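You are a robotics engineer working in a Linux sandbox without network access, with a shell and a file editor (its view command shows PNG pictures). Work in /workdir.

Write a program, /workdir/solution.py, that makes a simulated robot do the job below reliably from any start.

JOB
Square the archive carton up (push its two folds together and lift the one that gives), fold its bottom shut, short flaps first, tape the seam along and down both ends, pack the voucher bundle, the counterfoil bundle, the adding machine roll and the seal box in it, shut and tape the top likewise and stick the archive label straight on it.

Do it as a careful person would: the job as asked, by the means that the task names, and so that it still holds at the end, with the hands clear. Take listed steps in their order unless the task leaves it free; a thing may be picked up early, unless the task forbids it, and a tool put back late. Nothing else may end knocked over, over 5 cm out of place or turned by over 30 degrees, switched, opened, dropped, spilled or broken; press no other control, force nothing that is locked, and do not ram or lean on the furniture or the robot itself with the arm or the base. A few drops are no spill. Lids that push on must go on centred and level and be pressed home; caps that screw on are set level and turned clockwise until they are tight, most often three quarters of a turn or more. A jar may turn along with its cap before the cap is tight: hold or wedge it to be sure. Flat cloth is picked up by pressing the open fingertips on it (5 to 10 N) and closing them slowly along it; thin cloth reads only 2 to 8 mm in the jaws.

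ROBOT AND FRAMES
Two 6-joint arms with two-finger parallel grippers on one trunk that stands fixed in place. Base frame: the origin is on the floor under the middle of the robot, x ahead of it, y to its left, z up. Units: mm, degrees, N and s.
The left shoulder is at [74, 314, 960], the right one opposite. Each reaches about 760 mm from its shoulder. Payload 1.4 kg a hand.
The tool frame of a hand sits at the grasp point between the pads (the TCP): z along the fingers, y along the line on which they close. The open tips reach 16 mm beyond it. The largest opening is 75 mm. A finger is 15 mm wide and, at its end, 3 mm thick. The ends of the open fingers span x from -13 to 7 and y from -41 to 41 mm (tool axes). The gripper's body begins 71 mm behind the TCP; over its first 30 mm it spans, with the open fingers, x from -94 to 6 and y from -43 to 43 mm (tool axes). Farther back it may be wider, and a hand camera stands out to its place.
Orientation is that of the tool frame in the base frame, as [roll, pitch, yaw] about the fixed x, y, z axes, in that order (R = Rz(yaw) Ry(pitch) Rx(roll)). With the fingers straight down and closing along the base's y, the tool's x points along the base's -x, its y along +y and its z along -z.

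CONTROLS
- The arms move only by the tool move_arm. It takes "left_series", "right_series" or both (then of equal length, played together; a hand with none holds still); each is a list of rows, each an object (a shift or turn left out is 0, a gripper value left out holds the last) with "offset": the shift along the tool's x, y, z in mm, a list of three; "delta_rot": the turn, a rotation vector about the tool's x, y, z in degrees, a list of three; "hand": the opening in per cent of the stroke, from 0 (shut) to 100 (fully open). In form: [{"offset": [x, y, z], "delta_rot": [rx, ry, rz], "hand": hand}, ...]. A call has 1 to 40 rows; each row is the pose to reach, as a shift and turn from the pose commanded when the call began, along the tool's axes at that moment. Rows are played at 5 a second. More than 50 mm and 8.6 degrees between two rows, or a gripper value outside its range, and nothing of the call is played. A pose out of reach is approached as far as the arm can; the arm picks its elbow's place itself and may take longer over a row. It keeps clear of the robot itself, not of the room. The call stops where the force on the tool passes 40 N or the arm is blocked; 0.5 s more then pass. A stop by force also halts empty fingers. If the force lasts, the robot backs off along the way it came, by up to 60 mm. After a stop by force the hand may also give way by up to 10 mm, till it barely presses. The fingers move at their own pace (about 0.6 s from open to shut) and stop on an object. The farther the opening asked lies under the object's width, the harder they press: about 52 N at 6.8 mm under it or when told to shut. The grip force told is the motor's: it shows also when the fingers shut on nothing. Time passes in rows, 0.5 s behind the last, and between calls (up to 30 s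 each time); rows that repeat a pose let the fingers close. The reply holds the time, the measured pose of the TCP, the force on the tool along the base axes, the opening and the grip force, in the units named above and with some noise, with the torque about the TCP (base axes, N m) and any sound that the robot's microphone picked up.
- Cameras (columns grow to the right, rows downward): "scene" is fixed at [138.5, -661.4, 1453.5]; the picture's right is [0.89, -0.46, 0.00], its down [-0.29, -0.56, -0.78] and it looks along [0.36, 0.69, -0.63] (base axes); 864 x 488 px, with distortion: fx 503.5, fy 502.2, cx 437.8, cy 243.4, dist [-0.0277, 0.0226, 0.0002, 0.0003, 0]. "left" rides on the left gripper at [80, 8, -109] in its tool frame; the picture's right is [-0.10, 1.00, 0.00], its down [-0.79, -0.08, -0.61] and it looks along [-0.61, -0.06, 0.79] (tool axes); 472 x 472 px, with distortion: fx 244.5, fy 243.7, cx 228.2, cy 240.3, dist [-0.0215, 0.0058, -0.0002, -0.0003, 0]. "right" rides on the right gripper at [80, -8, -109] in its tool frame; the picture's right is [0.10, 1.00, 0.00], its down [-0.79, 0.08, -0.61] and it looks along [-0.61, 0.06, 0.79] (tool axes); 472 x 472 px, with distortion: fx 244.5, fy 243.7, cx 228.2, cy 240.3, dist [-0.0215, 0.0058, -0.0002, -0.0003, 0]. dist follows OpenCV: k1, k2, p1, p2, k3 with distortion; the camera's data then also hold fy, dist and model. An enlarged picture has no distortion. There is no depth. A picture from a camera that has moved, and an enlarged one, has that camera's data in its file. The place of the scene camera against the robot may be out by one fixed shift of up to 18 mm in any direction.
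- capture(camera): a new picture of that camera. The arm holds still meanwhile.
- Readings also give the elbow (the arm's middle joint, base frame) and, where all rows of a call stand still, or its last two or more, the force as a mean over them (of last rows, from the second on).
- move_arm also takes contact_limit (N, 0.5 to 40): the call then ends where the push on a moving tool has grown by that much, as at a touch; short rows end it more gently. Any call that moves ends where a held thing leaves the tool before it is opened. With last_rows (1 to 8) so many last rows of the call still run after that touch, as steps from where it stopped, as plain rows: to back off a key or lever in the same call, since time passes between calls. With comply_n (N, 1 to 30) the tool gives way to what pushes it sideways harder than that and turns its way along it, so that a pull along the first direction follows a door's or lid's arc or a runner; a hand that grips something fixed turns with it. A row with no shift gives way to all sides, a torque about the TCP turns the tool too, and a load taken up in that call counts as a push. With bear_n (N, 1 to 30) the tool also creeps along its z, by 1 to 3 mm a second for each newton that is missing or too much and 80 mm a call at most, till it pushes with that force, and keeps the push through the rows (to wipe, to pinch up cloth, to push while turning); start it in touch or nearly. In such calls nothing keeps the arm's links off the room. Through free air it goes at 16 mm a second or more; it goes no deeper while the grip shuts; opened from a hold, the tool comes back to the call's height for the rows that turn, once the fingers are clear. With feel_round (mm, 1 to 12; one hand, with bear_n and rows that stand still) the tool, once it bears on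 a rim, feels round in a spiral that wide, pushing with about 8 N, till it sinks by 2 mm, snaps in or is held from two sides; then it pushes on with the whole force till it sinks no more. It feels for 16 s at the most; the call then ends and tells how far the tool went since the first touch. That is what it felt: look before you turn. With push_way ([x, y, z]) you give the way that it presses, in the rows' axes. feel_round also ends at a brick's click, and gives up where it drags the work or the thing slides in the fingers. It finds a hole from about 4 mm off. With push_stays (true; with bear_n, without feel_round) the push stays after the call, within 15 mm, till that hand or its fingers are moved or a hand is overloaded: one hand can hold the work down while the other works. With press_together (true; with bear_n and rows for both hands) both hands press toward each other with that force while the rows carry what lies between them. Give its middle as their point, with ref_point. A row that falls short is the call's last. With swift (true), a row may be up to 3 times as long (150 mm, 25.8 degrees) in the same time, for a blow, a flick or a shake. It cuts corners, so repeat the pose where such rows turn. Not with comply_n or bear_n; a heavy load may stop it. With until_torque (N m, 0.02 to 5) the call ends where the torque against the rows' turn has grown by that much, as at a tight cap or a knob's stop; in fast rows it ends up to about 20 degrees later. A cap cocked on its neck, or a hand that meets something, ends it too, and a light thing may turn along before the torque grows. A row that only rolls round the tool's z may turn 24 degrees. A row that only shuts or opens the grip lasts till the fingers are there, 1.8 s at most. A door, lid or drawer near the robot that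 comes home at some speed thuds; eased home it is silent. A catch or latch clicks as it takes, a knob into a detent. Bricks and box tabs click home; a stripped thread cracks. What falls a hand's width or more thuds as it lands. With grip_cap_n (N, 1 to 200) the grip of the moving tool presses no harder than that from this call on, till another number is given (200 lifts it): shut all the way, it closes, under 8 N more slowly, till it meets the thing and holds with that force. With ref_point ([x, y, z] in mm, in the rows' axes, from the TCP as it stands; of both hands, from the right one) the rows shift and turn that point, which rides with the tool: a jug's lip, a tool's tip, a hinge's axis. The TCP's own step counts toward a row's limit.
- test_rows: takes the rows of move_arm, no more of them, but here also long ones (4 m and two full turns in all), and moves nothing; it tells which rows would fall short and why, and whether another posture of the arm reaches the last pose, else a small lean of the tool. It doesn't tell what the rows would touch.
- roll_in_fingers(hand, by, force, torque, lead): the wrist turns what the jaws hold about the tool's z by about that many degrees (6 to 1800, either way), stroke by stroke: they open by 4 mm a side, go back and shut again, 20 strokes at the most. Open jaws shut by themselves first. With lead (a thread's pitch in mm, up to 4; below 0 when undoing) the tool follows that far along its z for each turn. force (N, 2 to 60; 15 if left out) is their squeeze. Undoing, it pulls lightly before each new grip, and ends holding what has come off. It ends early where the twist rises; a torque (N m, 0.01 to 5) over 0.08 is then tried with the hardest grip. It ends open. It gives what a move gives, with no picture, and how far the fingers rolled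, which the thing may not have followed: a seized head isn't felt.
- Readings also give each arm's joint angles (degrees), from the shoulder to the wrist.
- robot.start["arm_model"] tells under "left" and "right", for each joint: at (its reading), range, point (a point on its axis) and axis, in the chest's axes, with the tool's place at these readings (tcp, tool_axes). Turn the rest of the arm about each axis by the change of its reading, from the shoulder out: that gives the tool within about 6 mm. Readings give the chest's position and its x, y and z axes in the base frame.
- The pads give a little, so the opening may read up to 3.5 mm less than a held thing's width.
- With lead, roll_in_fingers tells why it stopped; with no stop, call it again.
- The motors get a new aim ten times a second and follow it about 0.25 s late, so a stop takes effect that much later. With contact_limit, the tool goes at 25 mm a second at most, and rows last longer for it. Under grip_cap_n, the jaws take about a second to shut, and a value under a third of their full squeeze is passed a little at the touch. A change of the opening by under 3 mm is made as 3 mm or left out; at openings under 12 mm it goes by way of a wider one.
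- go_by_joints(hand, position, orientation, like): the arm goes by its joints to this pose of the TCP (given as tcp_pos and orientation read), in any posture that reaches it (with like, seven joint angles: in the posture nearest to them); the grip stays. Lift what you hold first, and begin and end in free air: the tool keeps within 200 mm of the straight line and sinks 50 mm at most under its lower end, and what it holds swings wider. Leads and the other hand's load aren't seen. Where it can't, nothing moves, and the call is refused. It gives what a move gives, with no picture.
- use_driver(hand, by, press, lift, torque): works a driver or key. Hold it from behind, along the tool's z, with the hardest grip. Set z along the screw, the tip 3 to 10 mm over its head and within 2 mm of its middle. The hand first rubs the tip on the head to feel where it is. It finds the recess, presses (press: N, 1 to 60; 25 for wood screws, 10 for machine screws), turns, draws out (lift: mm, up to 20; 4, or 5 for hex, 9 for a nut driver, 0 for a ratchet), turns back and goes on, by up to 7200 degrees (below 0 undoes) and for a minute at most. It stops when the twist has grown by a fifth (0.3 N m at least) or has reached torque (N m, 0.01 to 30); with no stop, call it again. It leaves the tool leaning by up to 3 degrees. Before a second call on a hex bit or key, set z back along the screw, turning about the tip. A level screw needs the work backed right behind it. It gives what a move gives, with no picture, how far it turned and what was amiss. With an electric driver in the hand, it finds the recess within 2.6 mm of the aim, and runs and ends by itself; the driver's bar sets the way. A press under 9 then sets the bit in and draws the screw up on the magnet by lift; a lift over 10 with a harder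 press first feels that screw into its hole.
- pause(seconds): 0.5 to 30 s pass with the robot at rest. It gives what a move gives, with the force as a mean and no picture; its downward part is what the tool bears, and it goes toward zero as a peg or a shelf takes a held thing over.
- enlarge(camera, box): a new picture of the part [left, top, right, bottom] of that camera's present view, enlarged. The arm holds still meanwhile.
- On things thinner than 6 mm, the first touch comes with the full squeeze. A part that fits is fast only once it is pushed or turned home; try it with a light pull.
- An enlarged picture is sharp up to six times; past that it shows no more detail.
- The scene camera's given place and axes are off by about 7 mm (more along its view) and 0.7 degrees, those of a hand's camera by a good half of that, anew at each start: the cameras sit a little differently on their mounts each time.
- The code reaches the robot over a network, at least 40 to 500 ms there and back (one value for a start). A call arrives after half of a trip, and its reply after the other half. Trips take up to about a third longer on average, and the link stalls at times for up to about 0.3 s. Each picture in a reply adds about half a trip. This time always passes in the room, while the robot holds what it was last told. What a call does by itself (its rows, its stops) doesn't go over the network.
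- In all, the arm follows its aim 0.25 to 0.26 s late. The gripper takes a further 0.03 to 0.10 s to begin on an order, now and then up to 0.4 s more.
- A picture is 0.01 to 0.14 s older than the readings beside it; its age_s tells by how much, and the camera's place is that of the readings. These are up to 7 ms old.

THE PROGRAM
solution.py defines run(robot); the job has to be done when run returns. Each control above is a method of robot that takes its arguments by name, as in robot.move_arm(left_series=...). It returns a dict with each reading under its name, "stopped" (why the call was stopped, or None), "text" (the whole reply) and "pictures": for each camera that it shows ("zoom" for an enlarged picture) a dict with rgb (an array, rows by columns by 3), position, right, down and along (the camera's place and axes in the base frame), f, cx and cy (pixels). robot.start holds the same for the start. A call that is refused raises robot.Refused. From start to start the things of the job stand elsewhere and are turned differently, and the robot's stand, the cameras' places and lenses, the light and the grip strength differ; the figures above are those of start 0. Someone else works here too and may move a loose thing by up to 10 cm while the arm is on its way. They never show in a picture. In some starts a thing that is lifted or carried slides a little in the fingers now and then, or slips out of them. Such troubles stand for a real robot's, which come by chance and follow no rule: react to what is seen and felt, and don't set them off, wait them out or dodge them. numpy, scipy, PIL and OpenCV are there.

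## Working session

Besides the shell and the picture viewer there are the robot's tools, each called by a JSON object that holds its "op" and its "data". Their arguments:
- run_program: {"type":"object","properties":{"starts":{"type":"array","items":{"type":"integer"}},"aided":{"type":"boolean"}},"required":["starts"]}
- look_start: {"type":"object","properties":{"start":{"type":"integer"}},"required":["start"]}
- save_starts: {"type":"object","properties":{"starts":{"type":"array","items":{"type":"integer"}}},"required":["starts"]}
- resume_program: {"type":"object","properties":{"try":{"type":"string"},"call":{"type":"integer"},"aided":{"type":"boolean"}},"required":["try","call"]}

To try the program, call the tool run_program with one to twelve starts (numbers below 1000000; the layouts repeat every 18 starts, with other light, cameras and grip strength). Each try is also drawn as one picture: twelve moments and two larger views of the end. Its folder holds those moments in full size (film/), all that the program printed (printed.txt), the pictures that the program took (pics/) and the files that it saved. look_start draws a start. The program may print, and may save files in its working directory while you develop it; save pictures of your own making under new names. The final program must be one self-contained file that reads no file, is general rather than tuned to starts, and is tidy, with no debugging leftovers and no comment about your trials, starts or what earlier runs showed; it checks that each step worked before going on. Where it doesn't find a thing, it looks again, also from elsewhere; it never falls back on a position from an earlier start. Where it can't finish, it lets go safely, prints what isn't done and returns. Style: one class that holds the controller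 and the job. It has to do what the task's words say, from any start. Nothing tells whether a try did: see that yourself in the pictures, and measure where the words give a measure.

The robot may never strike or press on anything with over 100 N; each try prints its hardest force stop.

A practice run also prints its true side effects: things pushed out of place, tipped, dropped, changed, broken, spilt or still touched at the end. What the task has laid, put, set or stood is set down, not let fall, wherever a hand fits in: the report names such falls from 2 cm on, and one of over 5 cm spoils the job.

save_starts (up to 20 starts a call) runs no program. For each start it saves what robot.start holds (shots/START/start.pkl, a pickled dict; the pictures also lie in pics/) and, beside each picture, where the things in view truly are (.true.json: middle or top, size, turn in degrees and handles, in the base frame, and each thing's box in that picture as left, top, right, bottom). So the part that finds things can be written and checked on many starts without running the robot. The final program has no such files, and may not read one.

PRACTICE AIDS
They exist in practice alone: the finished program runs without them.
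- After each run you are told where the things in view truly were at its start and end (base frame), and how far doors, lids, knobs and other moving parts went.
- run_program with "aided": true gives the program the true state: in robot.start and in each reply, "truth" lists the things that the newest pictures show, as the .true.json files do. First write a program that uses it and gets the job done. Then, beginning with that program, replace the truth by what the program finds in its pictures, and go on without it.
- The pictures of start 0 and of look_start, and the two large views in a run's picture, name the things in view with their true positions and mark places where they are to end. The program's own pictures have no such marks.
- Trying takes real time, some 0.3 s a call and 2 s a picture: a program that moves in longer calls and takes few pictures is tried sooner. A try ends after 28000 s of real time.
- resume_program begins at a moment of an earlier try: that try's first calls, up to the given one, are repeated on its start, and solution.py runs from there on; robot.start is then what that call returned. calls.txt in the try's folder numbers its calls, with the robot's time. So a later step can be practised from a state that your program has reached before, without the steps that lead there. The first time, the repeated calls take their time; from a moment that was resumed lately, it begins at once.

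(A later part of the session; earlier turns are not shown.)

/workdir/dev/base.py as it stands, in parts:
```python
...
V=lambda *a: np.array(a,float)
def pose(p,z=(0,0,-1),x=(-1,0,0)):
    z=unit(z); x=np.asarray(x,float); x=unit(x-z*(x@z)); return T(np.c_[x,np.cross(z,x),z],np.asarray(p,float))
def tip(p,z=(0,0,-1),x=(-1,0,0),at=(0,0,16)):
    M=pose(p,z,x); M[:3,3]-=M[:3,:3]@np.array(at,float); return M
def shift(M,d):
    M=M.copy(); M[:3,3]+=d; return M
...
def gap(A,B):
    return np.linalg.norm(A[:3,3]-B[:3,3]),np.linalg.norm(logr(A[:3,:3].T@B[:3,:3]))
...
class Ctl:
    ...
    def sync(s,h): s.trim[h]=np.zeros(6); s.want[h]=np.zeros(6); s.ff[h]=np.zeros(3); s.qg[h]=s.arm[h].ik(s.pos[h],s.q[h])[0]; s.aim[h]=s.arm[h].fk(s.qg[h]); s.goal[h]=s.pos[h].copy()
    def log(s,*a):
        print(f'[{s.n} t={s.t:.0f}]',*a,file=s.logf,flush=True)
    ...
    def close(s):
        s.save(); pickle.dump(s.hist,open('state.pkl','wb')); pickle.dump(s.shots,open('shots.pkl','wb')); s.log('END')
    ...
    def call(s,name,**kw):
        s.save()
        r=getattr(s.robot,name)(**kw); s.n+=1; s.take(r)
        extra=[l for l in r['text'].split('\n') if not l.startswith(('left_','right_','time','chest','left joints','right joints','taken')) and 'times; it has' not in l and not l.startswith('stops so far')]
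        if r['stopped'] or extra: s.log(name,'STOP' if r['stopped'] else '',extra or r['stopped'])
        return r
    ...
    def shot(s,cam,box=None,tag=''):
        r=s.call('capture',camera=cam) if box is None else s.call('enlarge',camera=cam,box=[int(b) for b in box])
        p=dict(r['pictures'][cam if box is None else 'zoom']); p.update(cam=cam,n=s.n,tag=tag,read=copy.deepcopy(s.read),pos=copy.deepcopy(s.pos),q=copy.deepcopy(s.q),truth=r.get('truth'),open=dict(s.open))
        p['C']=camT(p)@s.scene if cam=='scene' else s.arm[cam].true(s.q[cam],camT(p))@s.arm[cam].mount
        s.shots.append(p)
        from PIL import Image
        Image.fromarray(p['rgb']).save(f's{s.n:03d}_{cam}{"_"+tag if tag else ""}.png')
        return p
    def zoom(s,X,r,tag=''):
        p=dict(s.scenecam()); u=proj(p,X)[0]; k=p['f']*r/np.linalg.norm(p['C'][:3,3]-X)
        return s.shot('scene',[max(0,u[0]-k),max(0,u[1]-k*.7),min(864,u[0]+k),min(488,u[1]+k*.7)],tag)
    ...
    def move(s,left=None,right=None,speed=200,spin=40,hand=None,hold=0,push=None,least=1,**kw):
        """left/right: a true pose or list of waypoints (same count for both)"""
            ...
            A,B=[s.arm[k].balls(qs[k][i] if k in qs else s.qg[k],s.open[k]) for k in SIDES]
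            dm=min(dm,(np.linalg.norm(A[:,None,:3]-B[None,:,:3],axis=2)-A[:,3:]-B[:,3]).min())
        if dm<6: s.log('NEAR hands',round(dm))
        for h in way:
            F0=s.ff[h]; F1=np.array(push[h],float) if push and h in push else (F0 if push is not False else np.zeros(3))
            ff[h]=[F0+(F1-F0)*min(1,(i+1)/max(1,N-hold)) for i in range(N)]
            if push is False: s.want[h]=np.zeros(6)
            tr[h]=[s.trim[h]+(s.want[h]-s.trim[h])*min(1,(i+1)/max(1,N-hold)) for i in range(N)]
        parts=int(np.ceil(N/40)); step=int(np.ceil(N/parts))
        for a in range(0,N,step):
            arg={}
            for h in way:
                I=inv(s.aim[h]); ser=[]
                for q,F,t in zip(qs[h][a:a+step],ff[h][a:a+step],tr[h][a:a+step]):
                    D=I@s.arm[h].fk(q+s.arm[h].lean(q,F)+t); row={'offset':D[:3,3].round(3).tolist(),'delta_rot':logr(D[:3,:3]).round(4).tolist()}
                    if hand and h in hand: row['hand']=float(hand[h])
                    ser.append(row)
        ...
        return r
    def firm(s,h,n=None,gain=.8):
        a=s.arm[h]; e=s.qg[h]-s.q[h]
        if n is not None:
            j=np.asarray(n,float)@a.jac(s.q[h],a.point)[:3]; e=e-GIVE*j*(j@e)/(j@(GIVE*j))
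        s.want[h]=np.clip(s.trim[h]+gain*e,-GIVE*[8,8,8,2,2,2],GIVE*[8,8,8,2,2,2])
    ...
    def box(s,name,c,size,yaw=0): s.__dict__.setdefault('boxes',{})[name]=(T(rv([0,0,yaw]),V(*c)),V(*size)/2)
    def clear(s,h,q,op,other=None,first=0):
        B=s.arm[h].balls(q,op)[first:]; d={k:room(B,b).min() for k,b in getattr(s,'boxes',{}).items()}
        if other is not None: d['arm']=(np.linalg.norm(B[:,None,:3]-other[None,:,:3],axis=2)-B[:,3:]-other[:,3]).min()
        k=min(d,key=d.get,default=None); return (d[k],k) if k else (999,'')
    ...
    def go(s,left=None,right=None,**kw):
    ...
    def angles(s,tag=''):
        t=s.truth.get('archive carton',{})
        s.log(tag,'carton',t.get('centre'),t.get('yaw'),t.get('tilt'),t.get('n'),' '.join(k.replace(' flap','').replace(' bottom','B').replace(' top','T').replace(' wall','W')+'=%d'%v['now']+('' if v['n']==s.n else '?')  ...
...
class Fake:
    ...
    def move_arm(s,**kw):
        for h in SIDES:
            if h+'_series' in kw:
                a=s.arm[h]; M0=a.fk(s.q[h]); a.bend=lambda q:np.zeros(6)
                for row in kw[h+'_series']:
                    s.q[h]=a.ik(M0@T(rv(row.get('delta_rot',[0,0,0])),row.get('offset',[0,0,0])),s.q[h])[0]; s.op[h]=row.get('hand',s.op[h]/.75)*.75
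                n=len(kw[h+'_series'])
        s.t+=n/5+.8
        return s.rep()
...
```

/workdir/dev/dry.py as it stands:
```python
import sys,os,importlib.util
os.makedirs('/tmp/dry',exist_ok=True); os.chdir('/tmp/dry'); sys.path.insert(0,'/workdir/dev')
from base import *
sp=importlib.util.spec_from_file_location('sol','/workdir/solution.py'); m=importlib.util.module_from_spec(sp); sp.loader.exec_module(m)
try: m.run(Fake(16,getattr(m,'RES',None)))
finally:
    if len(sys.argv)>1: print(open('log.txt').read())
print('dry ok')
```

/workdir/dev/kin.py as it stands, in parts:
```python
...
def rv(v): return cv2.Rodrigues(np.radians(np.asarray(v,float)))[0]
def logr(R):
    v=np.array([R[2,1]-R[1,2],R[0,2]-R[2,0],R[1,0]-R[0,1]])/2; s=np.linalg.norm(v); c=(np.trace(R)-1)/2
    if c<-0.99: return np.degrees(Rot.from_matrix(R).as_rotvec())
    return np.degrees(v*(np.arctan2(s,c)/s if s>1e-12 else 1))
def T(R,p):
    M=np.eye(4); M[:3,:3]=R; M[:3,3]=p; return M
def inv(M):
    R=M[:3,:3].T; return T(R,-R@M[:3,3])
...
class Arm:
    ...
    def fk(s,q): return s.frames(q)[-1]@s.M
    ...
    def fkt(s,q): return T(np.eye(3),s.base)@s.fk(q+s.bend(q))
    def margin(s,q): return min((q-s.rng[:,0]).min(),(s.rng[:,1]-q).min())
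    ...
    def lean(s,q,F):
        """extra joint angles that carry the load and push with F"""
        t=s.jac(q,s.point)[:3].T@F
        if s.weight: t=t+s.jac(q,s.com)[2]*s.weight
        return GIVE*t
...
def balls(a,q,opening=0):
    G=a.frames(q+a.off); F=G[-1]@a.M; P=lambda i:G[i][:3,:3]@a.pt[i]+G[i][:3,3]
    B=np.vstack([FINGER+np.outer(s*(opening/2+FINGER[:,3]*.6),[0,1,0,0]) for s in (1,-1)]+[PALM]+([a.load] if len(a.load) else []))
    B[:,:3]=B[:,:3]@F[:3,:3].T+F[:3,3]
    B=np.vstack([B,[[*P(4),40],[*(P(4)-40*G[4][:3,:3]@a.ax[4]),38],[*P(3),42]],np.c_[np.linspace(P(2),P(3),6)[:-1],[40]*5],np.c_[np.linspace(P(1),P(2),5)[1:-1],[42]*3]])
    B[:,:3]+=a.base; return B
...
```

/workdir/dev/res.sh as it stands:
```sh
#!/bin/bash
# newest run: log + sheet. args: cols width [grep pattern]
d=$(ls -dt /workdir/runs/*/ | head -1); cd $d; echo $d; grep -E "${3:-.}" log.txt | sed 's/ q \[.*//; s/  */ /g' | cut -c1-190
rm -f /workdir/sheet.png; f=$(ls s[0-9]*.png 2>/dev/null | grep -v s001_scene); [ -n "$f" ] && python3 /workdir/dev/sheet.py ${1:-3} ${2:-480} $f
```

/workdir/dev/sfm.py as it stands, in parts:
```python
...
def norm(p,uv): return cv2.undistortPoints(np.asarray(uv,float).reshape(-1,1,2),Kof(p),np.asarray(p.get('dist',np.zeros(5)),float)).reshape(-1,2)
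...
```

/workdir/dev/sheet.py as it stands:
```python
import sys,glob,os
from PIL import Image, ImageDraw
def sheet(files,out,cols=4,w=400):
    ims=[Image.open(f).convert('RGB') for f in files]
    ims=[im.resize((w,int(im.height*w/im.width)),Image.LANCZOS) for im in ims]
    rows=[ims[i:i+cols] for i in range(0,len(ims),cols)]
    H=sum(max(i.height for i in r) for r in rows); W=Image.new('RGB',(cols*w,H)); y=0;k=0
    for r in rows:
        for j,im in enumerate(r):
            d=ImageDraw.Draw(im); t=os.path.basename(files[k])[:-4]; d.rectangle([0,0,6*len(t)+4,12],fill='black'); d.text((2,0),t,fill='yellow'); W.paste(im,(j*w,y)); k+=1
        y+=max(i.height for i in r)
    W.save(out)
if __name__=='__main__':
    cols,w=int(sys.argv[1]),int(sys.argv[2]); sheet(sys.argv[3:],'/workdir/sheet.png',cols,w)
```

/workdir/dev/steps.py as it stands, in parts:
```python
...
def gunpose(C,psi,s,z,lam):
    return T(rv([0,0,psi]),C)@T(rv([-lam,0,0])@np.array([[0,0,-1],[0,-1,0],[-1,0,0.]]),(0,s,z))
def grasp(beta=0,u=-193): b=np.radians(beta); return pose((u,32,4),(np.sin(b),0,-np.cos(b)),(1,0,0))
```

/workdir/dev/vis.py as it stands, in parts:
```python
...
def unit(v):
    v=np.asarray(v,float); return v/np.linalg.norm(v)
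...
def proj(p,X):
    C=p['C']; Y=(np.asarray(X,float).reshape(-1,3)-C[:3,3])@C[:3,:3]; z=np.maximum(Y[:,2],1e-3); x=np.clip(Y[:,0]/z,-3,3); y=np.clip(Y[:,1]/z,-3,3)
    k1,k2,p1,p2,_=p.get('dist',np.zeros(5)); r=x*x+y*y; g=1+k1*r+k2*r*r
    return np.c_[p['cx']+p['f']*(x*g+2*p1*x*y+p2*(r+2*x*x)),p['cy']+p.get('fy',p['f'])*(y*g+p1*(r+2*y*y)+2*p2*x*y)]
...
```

View /workdir/sheet.png

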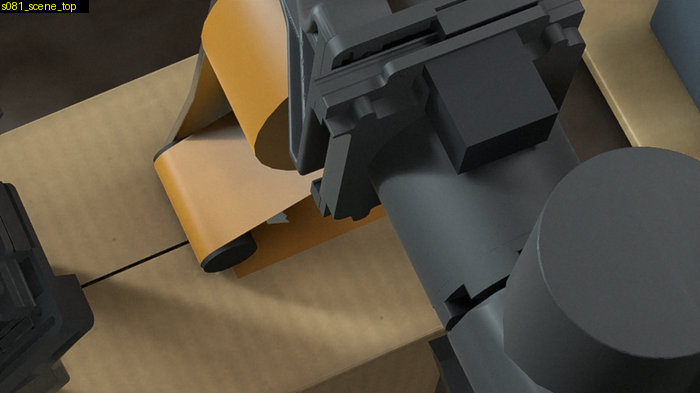

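```bash
cd /workdir
cat > solution.py <<'E'
import sys
sys.path.insert(0,'/workdir/dev')
from steps import *
RES=('044_start16',81)
def run(robot):
    c=Ctl(robot,RES)
    try:
        C=V(418,-27,0); GT=grasp()
        G=lambda s,z,lam:gunpose(C,0,s,z,lam)@GT
        def st(t):
            M=c.pos['right']@inv(GT); c.log(t,'roller',M[:3,3]-C,'u',M[:3,0]*57.3,'F',c.force['right'])
        def to(s,z,lam,F,n,**k):
            c.firm('right',n); c.move(right=G(s,z,lam),speed=40,spin=20,push={'right':F},least=3,**k); st((s,z,lam))
        Y,Z=(0,1,0),(0,0,1)
        to(-5,931,0,(0,1.5,-7),Z)
        c.move(left=shift(c.goal['left'],(0,40,40)),push={'left':(0,0,0)}); c.angles()
        c.go(left=tip((330,480,960),(.3,.1,-1))); c.angles()
        for s,lam in ((25,8),(55,18),(85,30),(108,42)): to(s,931,lam,(0,1.5,-7),Z)
        c.angles(); c.zoom(C+V(0,60,900),150,'top')
        to(118,929,48,(0,0,-3),None); c.angles()
        for z in (915,897,880,865): to(123,z,52,(0,0,-1.5),Y); c.angles()
        c.zoom(C+V(0,110,890),110,'wall')
    finally: c.close()
E
python3 dev/dry.py v 2>&1| grep -E "NEAR|dry|Error"
```

```text
dry ok
```

{"op": "resume_program", "data": {"try": "044_start16", "call": 81, "aided": true}}

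```text
start 16: the program crashed; ended at 235 s after 2 calls; force stops 0; side effects: tape gun is still touched; archive carton back bottom is still touched; archive carton front bottom is still touched; picture: runs/045_start16/film.png
truly, at the start (base frame, mm): archive carton middle [480.0, -10.0, 752.0], turned -90.0 degrees; voucher bundle middle [394.0, 282.0, 776.0], turned -99.0 degrees; archive carton inside top [440.0, -10.0, 828.0], turned -90.0 degrees; counterfoil bundle middle [590.0, 251.0, 774.0], turned -99.0 degrees; adding machine roll middle [499.0, 310.0, 781.0], turned -99.0 degrees; seal box middle [485.0, 223.0, 777.0], turned -99.0 degrees; archive label middle [413.0, -400.0, 837.0], turned -90.0 degrees; label feeder middle [439.0, -400.0, 799.0], turned -90.0 degrees; tape board middle [495.0, -470.0, 764.0], turned -90.0 degrees; red tape gun middle [559.0, -472.0, 791.0], turned -90.0 degrees; archive carton right bottom flap middle [400.0, -195.0, 754.0], turned to -0.0 degrees (shut 90.0, open 0.0); archive carton back bottom flap middle [396.0, -160.0, 761.0], turned to 0.0 degrees (shut 90.0, open 0.0); goods board middle [495.0, 266.0, 764.0], turned -99.0 degrees; archive carton back wall middle [480.0, -160.0, 761.0], turned to 178.0 degrees (shut 90.0, open 0.0)
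truly, at the end (base frame, mm): archive carton middle [341.0, -27.0, 871.0], turned -89.0 degrees; voucher bundle middle [394.0, 282.0, 776.0], turned -99.0 degrees; archive carton inside top [418.0, -25.0, 911.0], turned -89.0 degrees; counterfoil bundle middle [590.0, 251.0, 774.0], turned -99.0 degrees; adding machine roll middle [499.0, 310.0, 781.0], turned -99.0 degrees; archive label middle [413.0, -400.0, 837.0], turned -90.0 degrees; archive carton left bottom flap middle [415.0, 46.0, 912.0], turned to 91.7 degrees (shut 90.0, open 0.0); archive carton front bottom flap middle [380.0, -26.0, 917.0], turned to 90.4 degrees (shut 90.0, open 0.0); archive carton back bottom flap middle [457.0, -30.0, 917.0], turned to 90.3 degrees (shut 90.0, open 0.0); archive carton left wall middle [416.0, 84.0, 871.0], turned to 87.7 degrees (shut 90.0, open 0.0); red tape gun middle [420.0, -81.0, 1072.0], turned 6.0 degrees; archive carton back wall middle [495.0, -29.0, 871.0], turned to 92.3 degrees (shut 90.0, open 0.0); archive carton left top flap middle [416.0, 84.0, 792.0], turned to -0.0 degrees (shut 90.0, open 0.0); archive carton front top flap middle [342.0, -27.0, 788.0], turned to 1.4 degrees (shut 90.0, open 0.0); archive carton right wall middle [421.0, -140.0, 871.0], turned to 87.7 degrees (shut 90.0, open 0.0); goods board middle [495.0, 266.0, 764.0], turned -99.0 degrees
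truly, parts that move: archive carton right bottom flap turns from 90 (shut) to 0 (open) degrees: -0 at the start, -0 to 90.4 on the way, 90.4 at the end; archive carton back bottom flap turns from 90 (shut) to 0 (open) degrees: 0 at the start, 0 to 90.3 on the way, 90.3 at the end; archive carton back wall turns from 90 (shut) to 0 (open) degrees: 178 at the start, 92.3 to 178 on the way, 92.3 at the end; archive carton left bottom flap turns from 90 (shut) to 0 (open) degrees: 91.7 at the start, 91.7 to 91.7 on the way, 91.7 at the end; archive carton front bottom flap turns from 90 (shut) to 0 (open) degrees: 90.3 at the start, 90.3 to 90.4 on the way, 90.4 at the end; archive carton left wall turns from 90 (shut) to 0 (open) degrees: 87.4 at the start, 87.4 to 87.7 on the way, 87.7 at the end; archive carton left top flap turns from 90 (shut) to 0 (open) degrees: -0 at the start, -0 to -0 on the way, -0 at the end; archive carton front top flap turns from 90 (shut) to 0 (open) degrees: 1.4 at the start, 1.4 to 1.4 on the way, 1.4 at the end
Traceback (most recent call last):
  File "solution.py", line 16, in run
    c.move(left=shift(c.goal['left'],(0,40,40)),push={'left':(0,0,0)}); c.angles()
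    ~~~~~~^^^^^^^^^^^^^^^^^^^^^^^^^^^^^^^^^^^^^^^^^^^^^^^^^^^^^^^^^^^^
  File "/workdir/dev/base.py", line 117, in move
    r=s.call('move_arm',**arg,**kw)
  File "/workdir/dev/base.py", line 56, in call
    r=getattr(s.robot,name)(**kw); s.n+=1; s.take(r)
Refused: row 1 steps farther than a row can; nothing moved
```

```bash
cd /workdir; dev/res.sh 2 600
```

```text
/workdir/runs/045_start16/
[82 t=234] move_arm ['heard: rip']
[82 t=234] (-5, 931, 0) roller [ 2.1 -3.9 932.1] u [ 0.4 0.5 -57.3] F [-0.5 -0.8 1.2]
[82 t=234] END
```

View /workdir/sheet.png

```text
The path /workdir/sheet.png does not exist. Please provide a valid path.
```

```bash
cd /workdir; python3 - <<'E'
s=open('dev/base.py').read()
old=s[s.index("        parts=int(np.ceil(N/40))"):s.index("    def firm(")]
new='''        seq=[{h:(s.qg[h],s.ff[h],s.trim[h],s.aim[h]) for h in way}]
        cmd=lambda h,q,F,t:(q,F,t,s.arm[h].fk(q+s.arm[h].lean(q,F)+t))
        for i in range(N):
            A=seq[-1]; B={h:cmd(h,qs[h][i],ff[h][i],tr[h][i]) for h in way}
            k=int(np.ceil(max(max(np.array(gap(A[h][3],B[h][3]))/[47,8.1]) for h in way)+1e-9))
            seq+=[{h:cmd(h,*[u+(v-u)*j/k for u,v in zip(A[h][:3],B[h][:3])]) for h in way} for j in range(1,k)]+[B]
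        seq=seq[1:]; N=len(seq); step=int(np.ceil(N/np.ceil(N/40)))
        for a in range(0,N,step):
            arg={}
            for h in way:
                I=inv(s.aim[h]); ser=[]
                for S in seq[a:a+step]:
                    D=I@S[h][3]; row={'offset':D[:3,3].round(3).tolist(),'delta_rot':logr(D[:3,:3]).round(4).tolist()}
                    if hand and h in hand: row['hand']=float(hand[h])
                    ser.append(row)
                arg[h+'_series']=ser
            r=s.call('move_arm',**arg,**kw)
            for h in way:
                if r['stopped']: s.sync(h)
                else: s.qg[h],s.ff[h],s.trim[h],s.aim[h]=seq[a:a+step][-1][h]; s.goal[h]=s.arm[h].fkt(s.qg[h])
            if r['stopped']: break
        return r
'''
s=s.replace(old,new)
s=s.replace("""                for row in kw[h+'_series']:
""","""                prev=M0
                for row in kw[h+'_series']:
                    cur=M0@T(rv(row.get('delta_rot',[0,0,0])),row.get('offset',[0,0,0])); g=gap(prev,cur); prev=cur; assert g[0]<=50 and g[1]<=8.6,g
""")
open('dev/base.py','w').write(s)
E
python3 dev/dry.py v 2>&1| grep -E "NEAR|dry|Error"
```

```text
dry ok
```

{"op": "resume_program", "data": {"try": "044_start16", "call": 81, "aided": true}}

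```text
start 16: the program ran to its end; ended at 261 s after 14 calls; force stops 0; side effects: tape gun is still touched; picture: runs/046_start16/film.png
truly, at the start (base frame, mm): archive carton middle [480.0, -10.0, 752.0], turned -90.0 degrees; voucher bundle middle [394.0, 282.0, 776.0], turned -99.0 degrees; archive carton inside top [440.0, -10.0, 828.0], turned -90.0 degrees; counterfoil bundle middle [590.0, 251.0, 774.0], turned -99.0 degrees; adding machine roll middle [499.0, 310.0, 781.0], turned -99.0 degrees; seal box middle [485.0, 223.0, 777.0], turned -99.0 degrees; archive label middle [413.0, -400.0, 837.0], turned -90.0 degrees; label feeder middle [439.0, -400.0, 799.0], turned -90.0 degrees; tape board middle [495.0, -470.0, 764.0], turned -90.0 degrees; red tape gun middle [559.0, -472.0, 791.0], turned -90.0 degrees; archive carton right bottom flap middle [400.0, -195.0, 754.0], turned to -0.0 degrees (shut 90.0, open 0.0); archive carton back bottom flap middle [396.0, -160.0, 761.0], turned to 0.0 degrees (shut 90.0, open 0.0); goods board middle [495.0, 266.0, 764.0], turned -99.0 degrees; archive carton back wall middle [480.0, -160.0, 761.0], turned to 178.0 degrees (shut 90.0, open 0.0)
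truly, at the end (base frame, mm): archive carton middle [341.0, -41.0, 871.0], turned -88.0 degrees; voucher bundle middle [394.0, 282.0, 776.0], turned -99.0 degrees; archive carton inside top [418.0, -39.0, 911.0], turned -88.0 degrees; counterfoil bundle middle [590.0, 251.0, 774.0], turned -99.0 degrees; adding machine roll middle [499.0, 310.0, 781.0], turned -99.0 degrees; seal box middle [485.0, 223.0, 777.0], turned -99.0 degrees; archive label middle [413.0, -400.0, 837.0], turned -90.0 degrees; red tape gun middle [418.0, 169.0, 991.0], turned -90.0 degrees; archive carton left wall middle [415.0, 70.0, 871.0], turned to 87.7 degrees (shut 90.0, open 0.0); archive carton left bottom flap middle [414.0, 32.0, 912.0], turned to 91.7 degrees (shut 90.0, open 0.0); archive carton left top flap middle [415.0, 70.0, 792.0], turned to -0.0 degrees (shut 90.0, open 0.0); goods board middle [495.0, 266.0, 764.0], turned -99.0 degrees; archive carton front bottom flap middle [379.0, -40.0, 917.0], turned to 90.3 degrees (shut 90.0, open 0.0); archive carton back bottom flap middle [457.0, -43.0, 917.0], turned to 90.3 degrees (shut 90.0, open 0.0); archive carton back wall middle [495.0, -42.0, 871.0], turned to 92.3 degrees (shut 90.0, open 0.0); archive carton front top flap middle [342.0, -41.0, 788.0], turned to 1.4 degrees (shut 90.0, open 0.0)
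truly, parts that move: archive carton right bottom flap turns from 90 (shut) to 0 (open) degrees: -0 at the start, -0 to 90.4 on the way, 90.4 at the end; archive carton back bottom flap turns from 90 (shut) to 0 (open) degrees: 0 at the start, 0 to 90.3 on the way, 90.3 at the end; archive carton back wall turns from 90 (shut) to 0 (open) degrees: 178 at the start, 92.3 to 178 on the way, 92.3 at the end; archive carton left bottom flap turns from 90 (shut) to 0 (open) degrees: 91.7 at the start, 91.7 to 91.7 on the way, 91.7 at the end; archive carton front bottom flap turns from 90 (shut) to 0 (open) degrees: 90.4 at the start, 90.3 to 90.4 on the way, 90.3 at the end; archive carton left wall turns from 90 (shut) to 0 (open) degrees: 87.7 at the start, 87.7 to 87.7 on the way, 87.7 at the end; archive carton left top flap turns from 90 (shut) to 0 (open) degrees: -0 at the start, -0 to -0 on the way, -0 at the end; archive carton front top flap turns from 90 (shut) to 0 (open) degrees: 1.4 at the start, 1.4 to 1.4 on the way, 1.4 at the end
```

```bash
cd /workdir; dev/res.sh 2 600
```

```text
/workdir/runs/046_start16/
[82 t=234] move_arm ['heard: rip']
[82 t=234] (-5, 931, 0) roller [ 2.1 -3.9 932.1] u [ 0.4 0.5 -57.3] F [-0.5 -0.8 1.2]
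[83 t=236] carton [341.0, -27.0, 871.0] -89.0 90 83 backB=90 backT=0? backW=92 frontB=90 frontT=1 leftB=91 leftT=0 leftW=87 rightB=90? rightT=0? rightW=87
[84 t=241] carton [341.0, -27.0, 871.0] -89.0 90 84 backB=90 backT=0? backW=92 frontB=90 frontT=1 leftB=91 leftT=0 leftW=87 rightB=90? rightT=0? rightW=87
[85 t=243] move_arm ['heard: rip']
[85 t=243] (25, 931, 8) roller [ -0.1 30. 931.9] u [ 0.1 -7. -56.9] F [-0.1 -2.9 0.6]
[86 t=246] move_arm ['heard: rip']
[86 t=246] (55, 931, 18) roller [ 2. 57. 931.9] u [ 0.3 -16.9 -54.7] F [0.6 1.2 2.3]
[87 t=249] move_arm ['heard: rip, rip']
[87 t=249] (85, 931, 30) roller [ 0.7 87.3 931.1] u [ 0.2 -28.1 -49.9] F [-1.2 -3. 0.8]
[88 t=251] move_arm ['heard: rip']
[88 t=251] (108, 931, 42) roller [ -0.3 110.7 929.8] u [ 0.2 -37.7 -43.2] F [-1. -2.1 0.7]
[88 t=251] carton [341.0, -27.0, 871.0] -89.0 90 88 backB=90 backT=0? backW=92 frontB=90 frontT=1 leftB=91 leftT=0 leftW=87 rightB=90? rightT=0? rightW=87
[90 t=254] (118, 929, 48) roller [ -1.6 110.4 931. ] u [ -1.1 -43.1 -37.7] F [ 2.1 5.3 -1.2]
[90 t=254] carton [341.0, -27.0, 871.0] -89.0 90 90 backB=90 backT=0? backW=92 frontB=90 frontT=1 leftB=91 leftT=0 leftW=87 rightB=90 rightT=0? rightW=87?
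[91 t=256] (123, 915, 52) roller [ -1.5 113.2 934.8] u [ -0.8 -45.7 -34.6] F [-1.1 -1.2 -1.1]
[91 t=256] carton [341.0, -27.0, 871.0] -89.0 90 91 backB=90 backT=0? backW=92 frontB=90 frontT=1 leftB=91 leftT=0 leftW=87 rightB=90 rightT=0? rightW=87?
[92 t=257] (123, 897, 52) roller [ -4.1 113.6 878. ] u [ -1.4 -46.5 -33.5] F [ 1.1 3.3 -4.3]
[92 t=257] carton [341.0, -40.0, 871.0] -88.0 90 92 backB=90 backT=0? backW=92 frontB=90 frontT=1 leftB=91 leftT=0 leftW=87 rightB=90 rightT=0? rightW=87?
[93 t=258] (123, 880, 52) roller [ -2.7 113.5 880.2] u [ -1.1 -46.3 -33.7] F [-0.3 0.7 -3.8]
[93 t=258] carton [341.0, -40.0, 871.0] -88.0 90 93 backB=90 backT=0? backW=92 frontB=90 frontT=1 leftB=91 leftT=0 leftW=87 rightB=90 rightT=0? rightW=87?
[94 t=260] (123, 865, 52) roller [ -2.2 112.4 868. ] u [ -1. -46.2 -33.9] F [ 1.1 2.2 -4.5]
[94 t=260] carton [341.0, -41.0, 871.0] -88.0 90 94 backB=90 backT=0? backW=92 frontB=90 frontT=1 leftB=91 leftT=0 leftW=87 rightB=90 rightT=0? rightW=87?
[95 t=260] END
```

View /workdir/sheet.png

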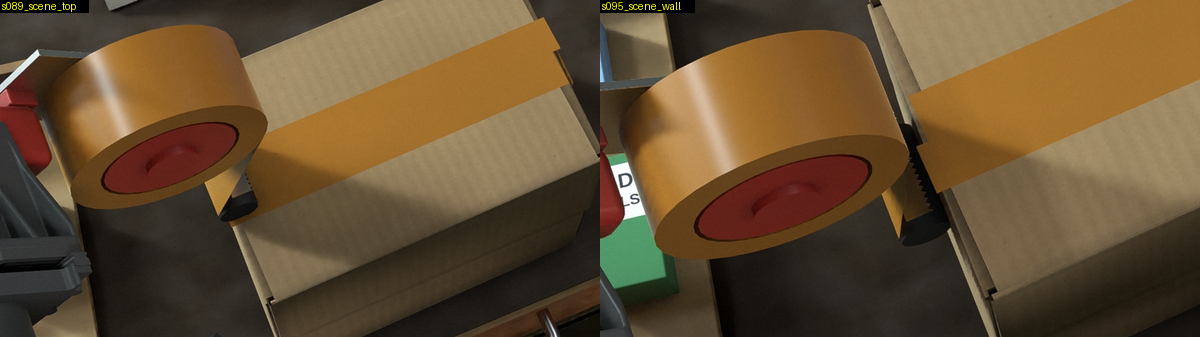

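```bash
cd /workdir
cat > solution.py <<'E'
import sys
sys.path.insert(0,'/workdir/dev')
from steps import *
RES=('046_start16',95)
def run(robot):
    c=Ctl(robot,RES)
    try:
        X=V(418,80,885)
        c.go(left=tip((370,250,840),(.55,-.75,-.35),(-.6,0,-1)))
        def see(t):
            p=c.shot('left',tag=t); u=proj(p,X)[0]; c.shot('left',np.clip([u[0]-70,u[1]-70,u[0]+70,u[1]+70],0,472),t)
        see('a')
        c.move(right=shift(c.goal['right'],(0,35,0)),speed=30); c.angles(); see('b')
    finally: c.close()
E
python3 dev/dry.py v 2>&1| grep -E "NEAR|dry|Error"
```

```text
  File "/workdir/dev/dry.py", line 5, in <module>
    if worst>2: raise RuntimeError(f'out of reach {h} {worst:.1f} {q.round()}')
RuntimeError: out of reach right 25.6 [ 73.  87.   2.   1. 164. -48.]
```

```bash
cd /workdir; sed -i "s/c.move(right=shift(c.goal\['right'\],(0,35,0)),speed=30)/c.move(right=gunpose(V(418,-27,0),0,150,860,38)@grasp(),speed=30,spin=10)/" solution.py; python3 dev/dry.py v 2>&1| grep -E "NEAR|dry|Error"
```

```text
dry ok
```

{"op": "resume_program", "data": {"try": "046_start16", "call": 95, "aided": true}}

```text
start 16: the program ran to its end; ended at 269 s after 6 calls; force stops 0; side effects: tape gun is still touched; picture: runs/047_start16/film.png
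truly, at the start (base frame, mm): archive carton middle [480.0, -10.0, 752.0], turned -90.0 degrees; voucher bundle middle [394.0, 282.0, 776.0], turned -99.0 degrees; archive carton inside top [440.0, -10.0, 828.0], turned -90.0 degrees; counterfoil bundle middle [590.0, 251.0, 774.0], turned -99.0 degrees; adding machine roll middle [499.0, 310.0, 781.0], turned -99.0 degrees; seal box middle [485.0, 223.0, 777.0], turned -99.0 degrees; archive label middle [413.0, -400.0, 837.0], turned -90.0 degrees; label feeder middle [439.0, -400.0, 799.0], turned -90.0 degrees; tape board middle [495.0, -470.0, 764.0], turned -90.0 degrees; red tape gun middle [559.0, -472.0, 791.0], turned -90.0 degrees; archive carton right bottom flap middle [400.0, -195.0, 754.0], turned to -0.0 degrees (shut 90.0, open 0.0); archive carton back bottom flap middle [396.0, -160.0, 761.0], turned to 0.0 degrees (shut 90.0, open 0.0); goods board middle [495.0, 266.0, 764.0], turned -99.0 degrees; archive carton back wall middle [480.0, -160.0, 761.0], turned to 178.0 degrees (shut 90.0, open 0.0)
truly, at the end (base frame, mm): archive carton middle [341.0, -41.0, 871.0], turned -88.0 degrees; voucher bundle middle [394.0, 282.0, 776.0], turned -99.0 degrees; archive carton inside top [418.0, -39.0, 911.0], turned -88.0 degrees; counterfoil bundle middle [590.0, 251.0, 774.0], turned -99.0 degrees; adding machine roll middle [499.0, 310.0, 781.0], turned -99.0 degrees; seal box middle [485.0, 223.0, 777.0], turned -99.0 degrees; archive label middle [413.0, -400.0, 837.0], turned -90.0 degrees; red tape gun middle [415.0, 163.0, 999.0], turned -89.0 degrees; goods board middle [495.0, 266.0, 764.0], turned -99.0 degrees; archive carton left wall middle [415.0, 70.0, 871.0], turned to 87.7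 degrees (shut 90.0, open 0.0); archive carton left top flap middle [415.0, 70.0, 792.0], turned to -0.0 degrees (shut 90.0, open 0.0); archive carton left bottom flap middle [414.0, 32.0, 912.0], turned to 91.7 degrees (shut 90.0, open 0.0); archive carton front bottom flap middle [379.0, -40.0, 917.0], turned to 90.3 degrees (shut 90.0, open 0.0); archive carton back bottom flap middle [457.0, -43.0, 917.0], turned to 90.3 degrees (shut 90.0, open 0.0); archive carton front top flap middle [342.0, -41.0, 788.0], turned to 1.4 degrees (shut 90.0, open 0.0); archive carton back wall middle [495.0, -42.0, 871.0], turned to 92.3 degrees (shut 90.0, open 0.0)
truly, parts that move: archive carton right bottom flap turns from 90 (shut) to 0 (open) degrees: -0 at the start, -0 to -0 on the way, -0 at the end; archive carton back bottom flap turns from 90 (shut) to 0 (open) degrees: 0 at the start, 0 to 90.3 on the way, 90.3 at the end; archive carton back wall turns from 90 (shut) to 0 (open) degrees: 178 at the start, 92.3 to 178 on the way, 92.3 at the end; archive carton left bottom flap turns from 90 (shut) to 0 (open) degrees: 91.7 at the start, 91.7 to 91.7 on the way, 91.7 at the end; archive carton front bottom flap turns from 90 (shut) to 0 (open) degrees: 90.4 at the start, 90.3 to 90.4 on the way, 90.3 at the end; archive carton left wall turns from 90 (shut) to 0 (open) degrees: 87.7 at the start, 87.7 to 87.7 on the way, 87.7 at the end; archive carton left top flap turns from 90 (shut) to 0 (open) degrees: -0 at the start, -0 to -0 on the way, -0 at the end; archive carton front top flap turns from 90 (shut) to 0 (open) degrees: 1.4 at the start, 1.4 to 1.4 on the way, 1.4 at the end
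```

```bash
cd /workdir; dev/res.sh 2 500
```

```text
/workdir/runs/047_start16/
[99 t=268] carton [341.0, -41.0, 871.0] -88.0 90 99 backB=90 backT=0? backW=92 frontB=90 frontT=1 leftB=91 leftT=0 leftW=87 rightB=90? rightT=0? rightW=87?
[101 t=268] END
```

View /workdir/sheet.png

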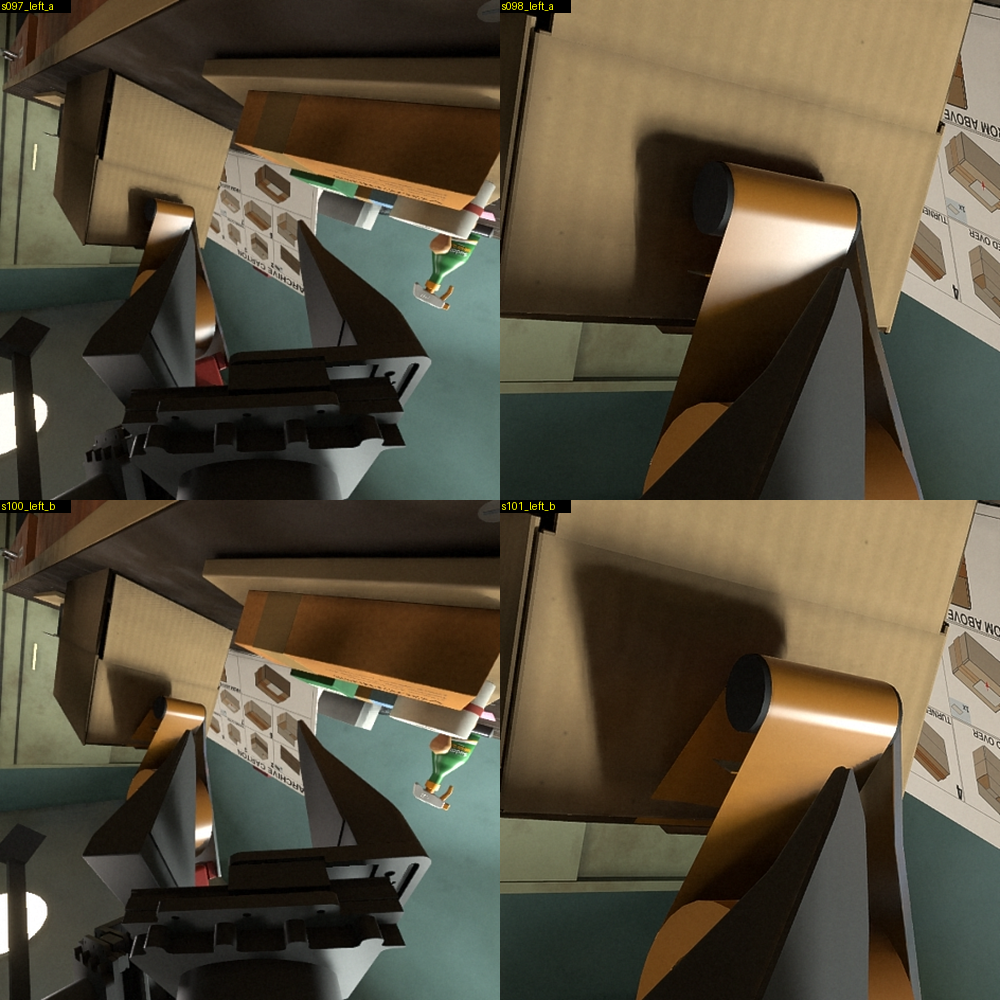

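```bash
cd /workdir
cat > solution.py <<'E'
import sys
sys.path.insert(0,'/workdir/dev')
from steps import *
RES=('046_start16',95)
def run(robot):
    c=Ctl(robot,RES)
    try:
        X=V(418,85,890); C=V(418,-27,0); GT=grasp()
        c.go(left=tip((372,135,865),(.85,-.42,-.3),(0,1,0)))
        def see(t):
            p=c.shot('left'); u=proj(p,X)[0]; os.remove(f's{c.n:03d}_left.png'); c.shot('left',np.clip([u[0]-75,u[1]-75,u[0]+75,u[1]+75],0,472),t)
        def to(s,z,lam):
            c.firm('right'); c.move(right=gunpose(C,0,s,z,lam)@GT,speed=30,spin=12,least=3)
            M=c.pos['right']@inv(GT); c.log((s,z,lam),'roller',M[:3,3]-C,'u',M[:3,0]*57.3,'F',c.force['right']); c.angles(); see(str(lam))
        see('a'); to(125,868,40); to(128,868,30); to(131,868,20); to(133,868,10); to(170,880,10)
    finally: c.close()
E
python3 dev/dry.py v 2>&1| grep -E "NEAR|dry|Error"
```

```text
  File "/workdir/dev/dry.py", line 5, in <module>
    raise RuntimeError(f'unreachable {h} {M[:3,3]} {e:.1f} {q.round()}')
RuntimeError: unreachable left [358.3 141.8 869.8] 35.9 [ 46.  26. 174. -88. 110. -77.]
```

```bash
cd /workdir; cat >> dev/steps.py <<'E'
def view(c,h,X,cam,spread=40,want=20):
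    """reachable, clear tool pose whose camera stands near cam and sees X in the free half of its picture"""
    rng=np.random.default_rng(1); o='left' if h=='right' else 'right'; other=c.arm[o].balls(c.qg[o],c.open[o]); best=None
    for i in range(250):
        p=V(*cam)+rng.normal(0,spread,3); up=rng.normal(0,1,3)
        z=unit(X-p); x=unit(up-z*(up@z)); M=pose((0,0,0),z,x)@T(rv([0,rng.uniform(5,25),0]),np.zeros(3)); M[:3,3]=p-M[:3,:3]@V(80,0,-109)
        d=np.linalg.norm(p-V(*cam))
        if best and d>best[0]: continue
        q,e=c.arm[h].ik(M,it=15)
        if e<1 and c.arm[h].margin(q)>4 and c.clear(h,q,c.open[h],other)[0]>want: best=(d,M)
    return best[1]
E
sed -i "s/c.go(left=tip((372,135,865),(.85,-.42,-.3),(0,1,0)))/c.box('carton',C+V(0,-12,835),(156,230,170)); c.go(left=view(c,'left',X,(260,170,880))); del c.boxes['carton']/" solution.py; time python3 dev/dry.py v 2>&1| grep -E "NEAR|dry|Error"
```

```text
  File "/workdir/dev/dry.py", line 5, in <module>
TypeError: 'NoneType' object is not subscriptable
real	0m1.343s
user	0m1.261s
sys	0m0.084s
```

```bash
cd /workdir; python3 - <<'E'
s=open('solution.py').read()
s=s.replace("RES=('046_start16',95)","RES=('047_start16',96)")
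a=s.index("        c.box('carton'"); b=s.index("        def see")
s=s[:a]+s[b:]
s=s.replace("[u[0]-75,u[1]-75,u[0]+75,u[1]+75],0,472),t)","[u[0]-50,u[1]-50,u[0]+50,u[1]+50],0,472),t)").replace("see('a'); ","")
s=s.replace("to(170,880,10)","to(170,880,10); c.zoom(X,100,'end')")
open('solution.py','w').write(s)
E
python3 dev/dry.py v 2>&1| grep -E "NEAR|dry|Error"
```

```text
dry ok
```

{"op": "resume_program", "data": {"try": "047_start16", "call": 96, "aided": true}}

```text
start 16: the program ran to its end; ended at 282 s after 16 calls; force stops 0; side effects: tape gun is still touched; picture: runs/048_start16/film.png
truly, at the start (base frame, mm): archive carton middle [480.0, -10.0, 752.0], turned -90.0 degrees; voucher bundle middle [394.0, 282.0, 776.0], turned -99.0 degrees; archive carton inside top [440.0, -10.0, 828.0], turned -90.0 degrees; counterfoil bundle middle [590.0, 251.0, 774.0], turned -99.0 degrees; adding machine roll middle [499.0, 310.0, 781.0], turned -99.0 degrees; seal box middle [485.0, 223.0, 777.0], turned -99.0 degrees; archive label middle [413.0, -400.0, 837.0], turned -90.0 degrees; label feeder middle [439.0, -400.0, 799.0], turned -90.0 degrees; tape board middle [495.0, -470.0, 764.0], turned -90.0 degrees; red tape gun middle [559.0, -472.0, 791.0], turned -90.0 degrees; archive carton right bottom flap middle [400.0, -195.0, 754.0], turned to -0.0 degrees (shut 90.0, open 0.0); archive carton back bottom flap middle [396.0, -160.0, 761.0], turned to 0.0 degrees (shut 90.0, open 0.0); goods board middle [495.0, 266.0, 764.0], turned -99.0 degrees; archive carton back wall middle [480.0, -160.0, 761.0], turned to 178.0 degrees (shut 90.0, open 0.0)
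truly, at the end (base frame, mm): archive carton middle [341.0, -43.0, 871.0], turned -88.0 degrees; voucher bundle middle [394.0, 282.0, 776.0], turned -99.0 degrees; archive carton inside top [418.0, -41.0, 911.0], turned -88.0 degrees; counterfoil bundle middle [590.0, 251.0, 774.0], turned -99.0 degrees; adding machine roll middle [499.0, 310.0, 781.0], turned -99.0 degrees; seal box middle [485.0, 223.0, 777.0], turned -99.0 degrees; archive label middle [413.0, -400.0, 837.0], turned -90.0 degrees; red tape gun middle [421.0, 113.0, 1024.0], turned -81.0 degrees; goods board middle [495.0, 266.0, 764.0], turned -99.0 degrees; archive carton left bottom flap middle [414.0, 30.0, 912.0], turned to 91.7 degrees (shut 90.0, open 0.0); archive carton left wall middle [414.0, 68.0, 871.0], turned to 87.7 degrees (shut 90.0, open 0.0); archive carton left top flap middle [414.0, 68.0, 792.0], turned to -0.0 degrees (shut 90.0, open 0.0); archive carton front bottom flap middle [379.0, -42.0, 917.0], turned to 90.3 degrees (shut 90.0, open 0.0); archive carton back bottom flap middle [457.0, -45.0, 917.0], turned to 90.3 degrees (shut 90.0, open 0.0); archive carton back wall middle [495.0, -44.0, 871.0], turned to 92.3 degrees (shut 90.0, open 0.0); archive carton right bottom flap middle [422.0, -117.0, 913.0], turned to 90.3 degrees (shut 90.0, open 0.0)
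truly, parts that move: archive carton right bottom flap turns from 90 (shut) to 0 (open) degrees: -0 at the start, -0 to 90.4 on the way, 90.3 at the end; archive carton back bottom flap turns from 90 (shut) to 0 (open) degrees: 0 at the start, 0 to 90.3 on the way, 90.3 at the end; archive carton back wall turns from 90 (shut) to 0 (open) degrees: 178 at the start, 92.3 to 178 on the way, 92.3 at the end; archive carton left wall turns from 90 (shut) to 0 (open) degrees: 87.7 at the start, 87.7 to 87.7 on the way, 87.7 at the end; archive carton left bottom flap turns from 90 (shut) to 0 (open) degrees: 91.7 at the start, 91.7 to 91.7 on the way, 91.7 at the end; archive carton left top flap turns from 90 (shut) to 0 (open) degrees: -0 at the start, -0 to -0 on the way, -0 at the end; archive carton front bottom flap turns from 90 (shut) to 0 (open) degrees: 90.3 at the start, 90.3 to 90.3 on the way, 90.3 at the end; archive carton front top flap turns from 90 (shut) to 0 (open) degrees: 1.4 at the start, 1.4 to 1.4 on the way, 1.4 at the end
```

```bash
cd /workdir; dev/res.sh 3 400 'roller|heard|STOP'
```

```text
/workdir/runs/048_start16/
[97 t=266] (125, 868, 40) roller [ -2.3 118.9 868.6] u [ -0.5 -37.8 -43. ] F [ 1.7 5.3 -4.2]
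[100 t=269] (128, 868, 30) roller [ -0.6 123.4 868.5] u [ -0.1 -29.7 -49. ] F [ 0.6 1.5 -3.8]
[103 t=273] (131, 868, 20) roller [ -0.7 126.7 867.6] u [ -0.1 -20.6 -53.5] F [ 1.3 5.6 -3.7]
[106 t=276] (133, 868, 10) roller [ -0.2 136.3 873.3] u [ 0.3 -9.5 -56.5] F [ 1.5 3.7 -2.8]
[109 t=280] (170, 880, 10) roller [ 1.7 162.4 877.6] u [ -0.1 -10.4 -56.3] F [-1.6 -2.6 -4.4]
```

View /workdir/sheet.png

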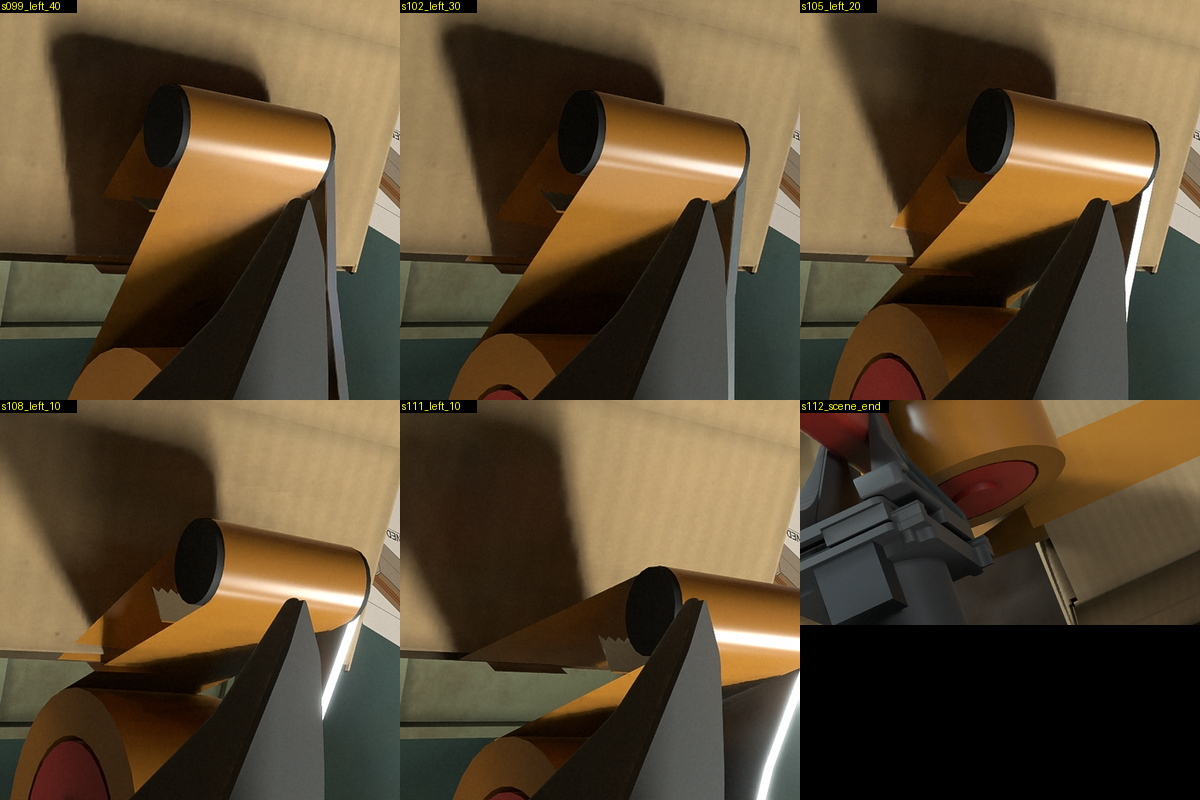

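```bash
cd /workdir; python3 - <<'E'
s=open('solution.py').read()
s=s.replace("to(125,868,40); to(128,868,30); to(131,868,20); to(133,868,10); to(170,880,10); c.zoom(X,100,'end')","to(118,862,38); to(119,860,30); to(121,860,24); to(123,862,17); to(140,858,17); c.zoom(X,100,'end')")
open('solution.py','w').write(s)
E
python3 dev/dry.py v 2>&1| grep -E "NEAR|dry|Error"
```

```text
dry ok
```

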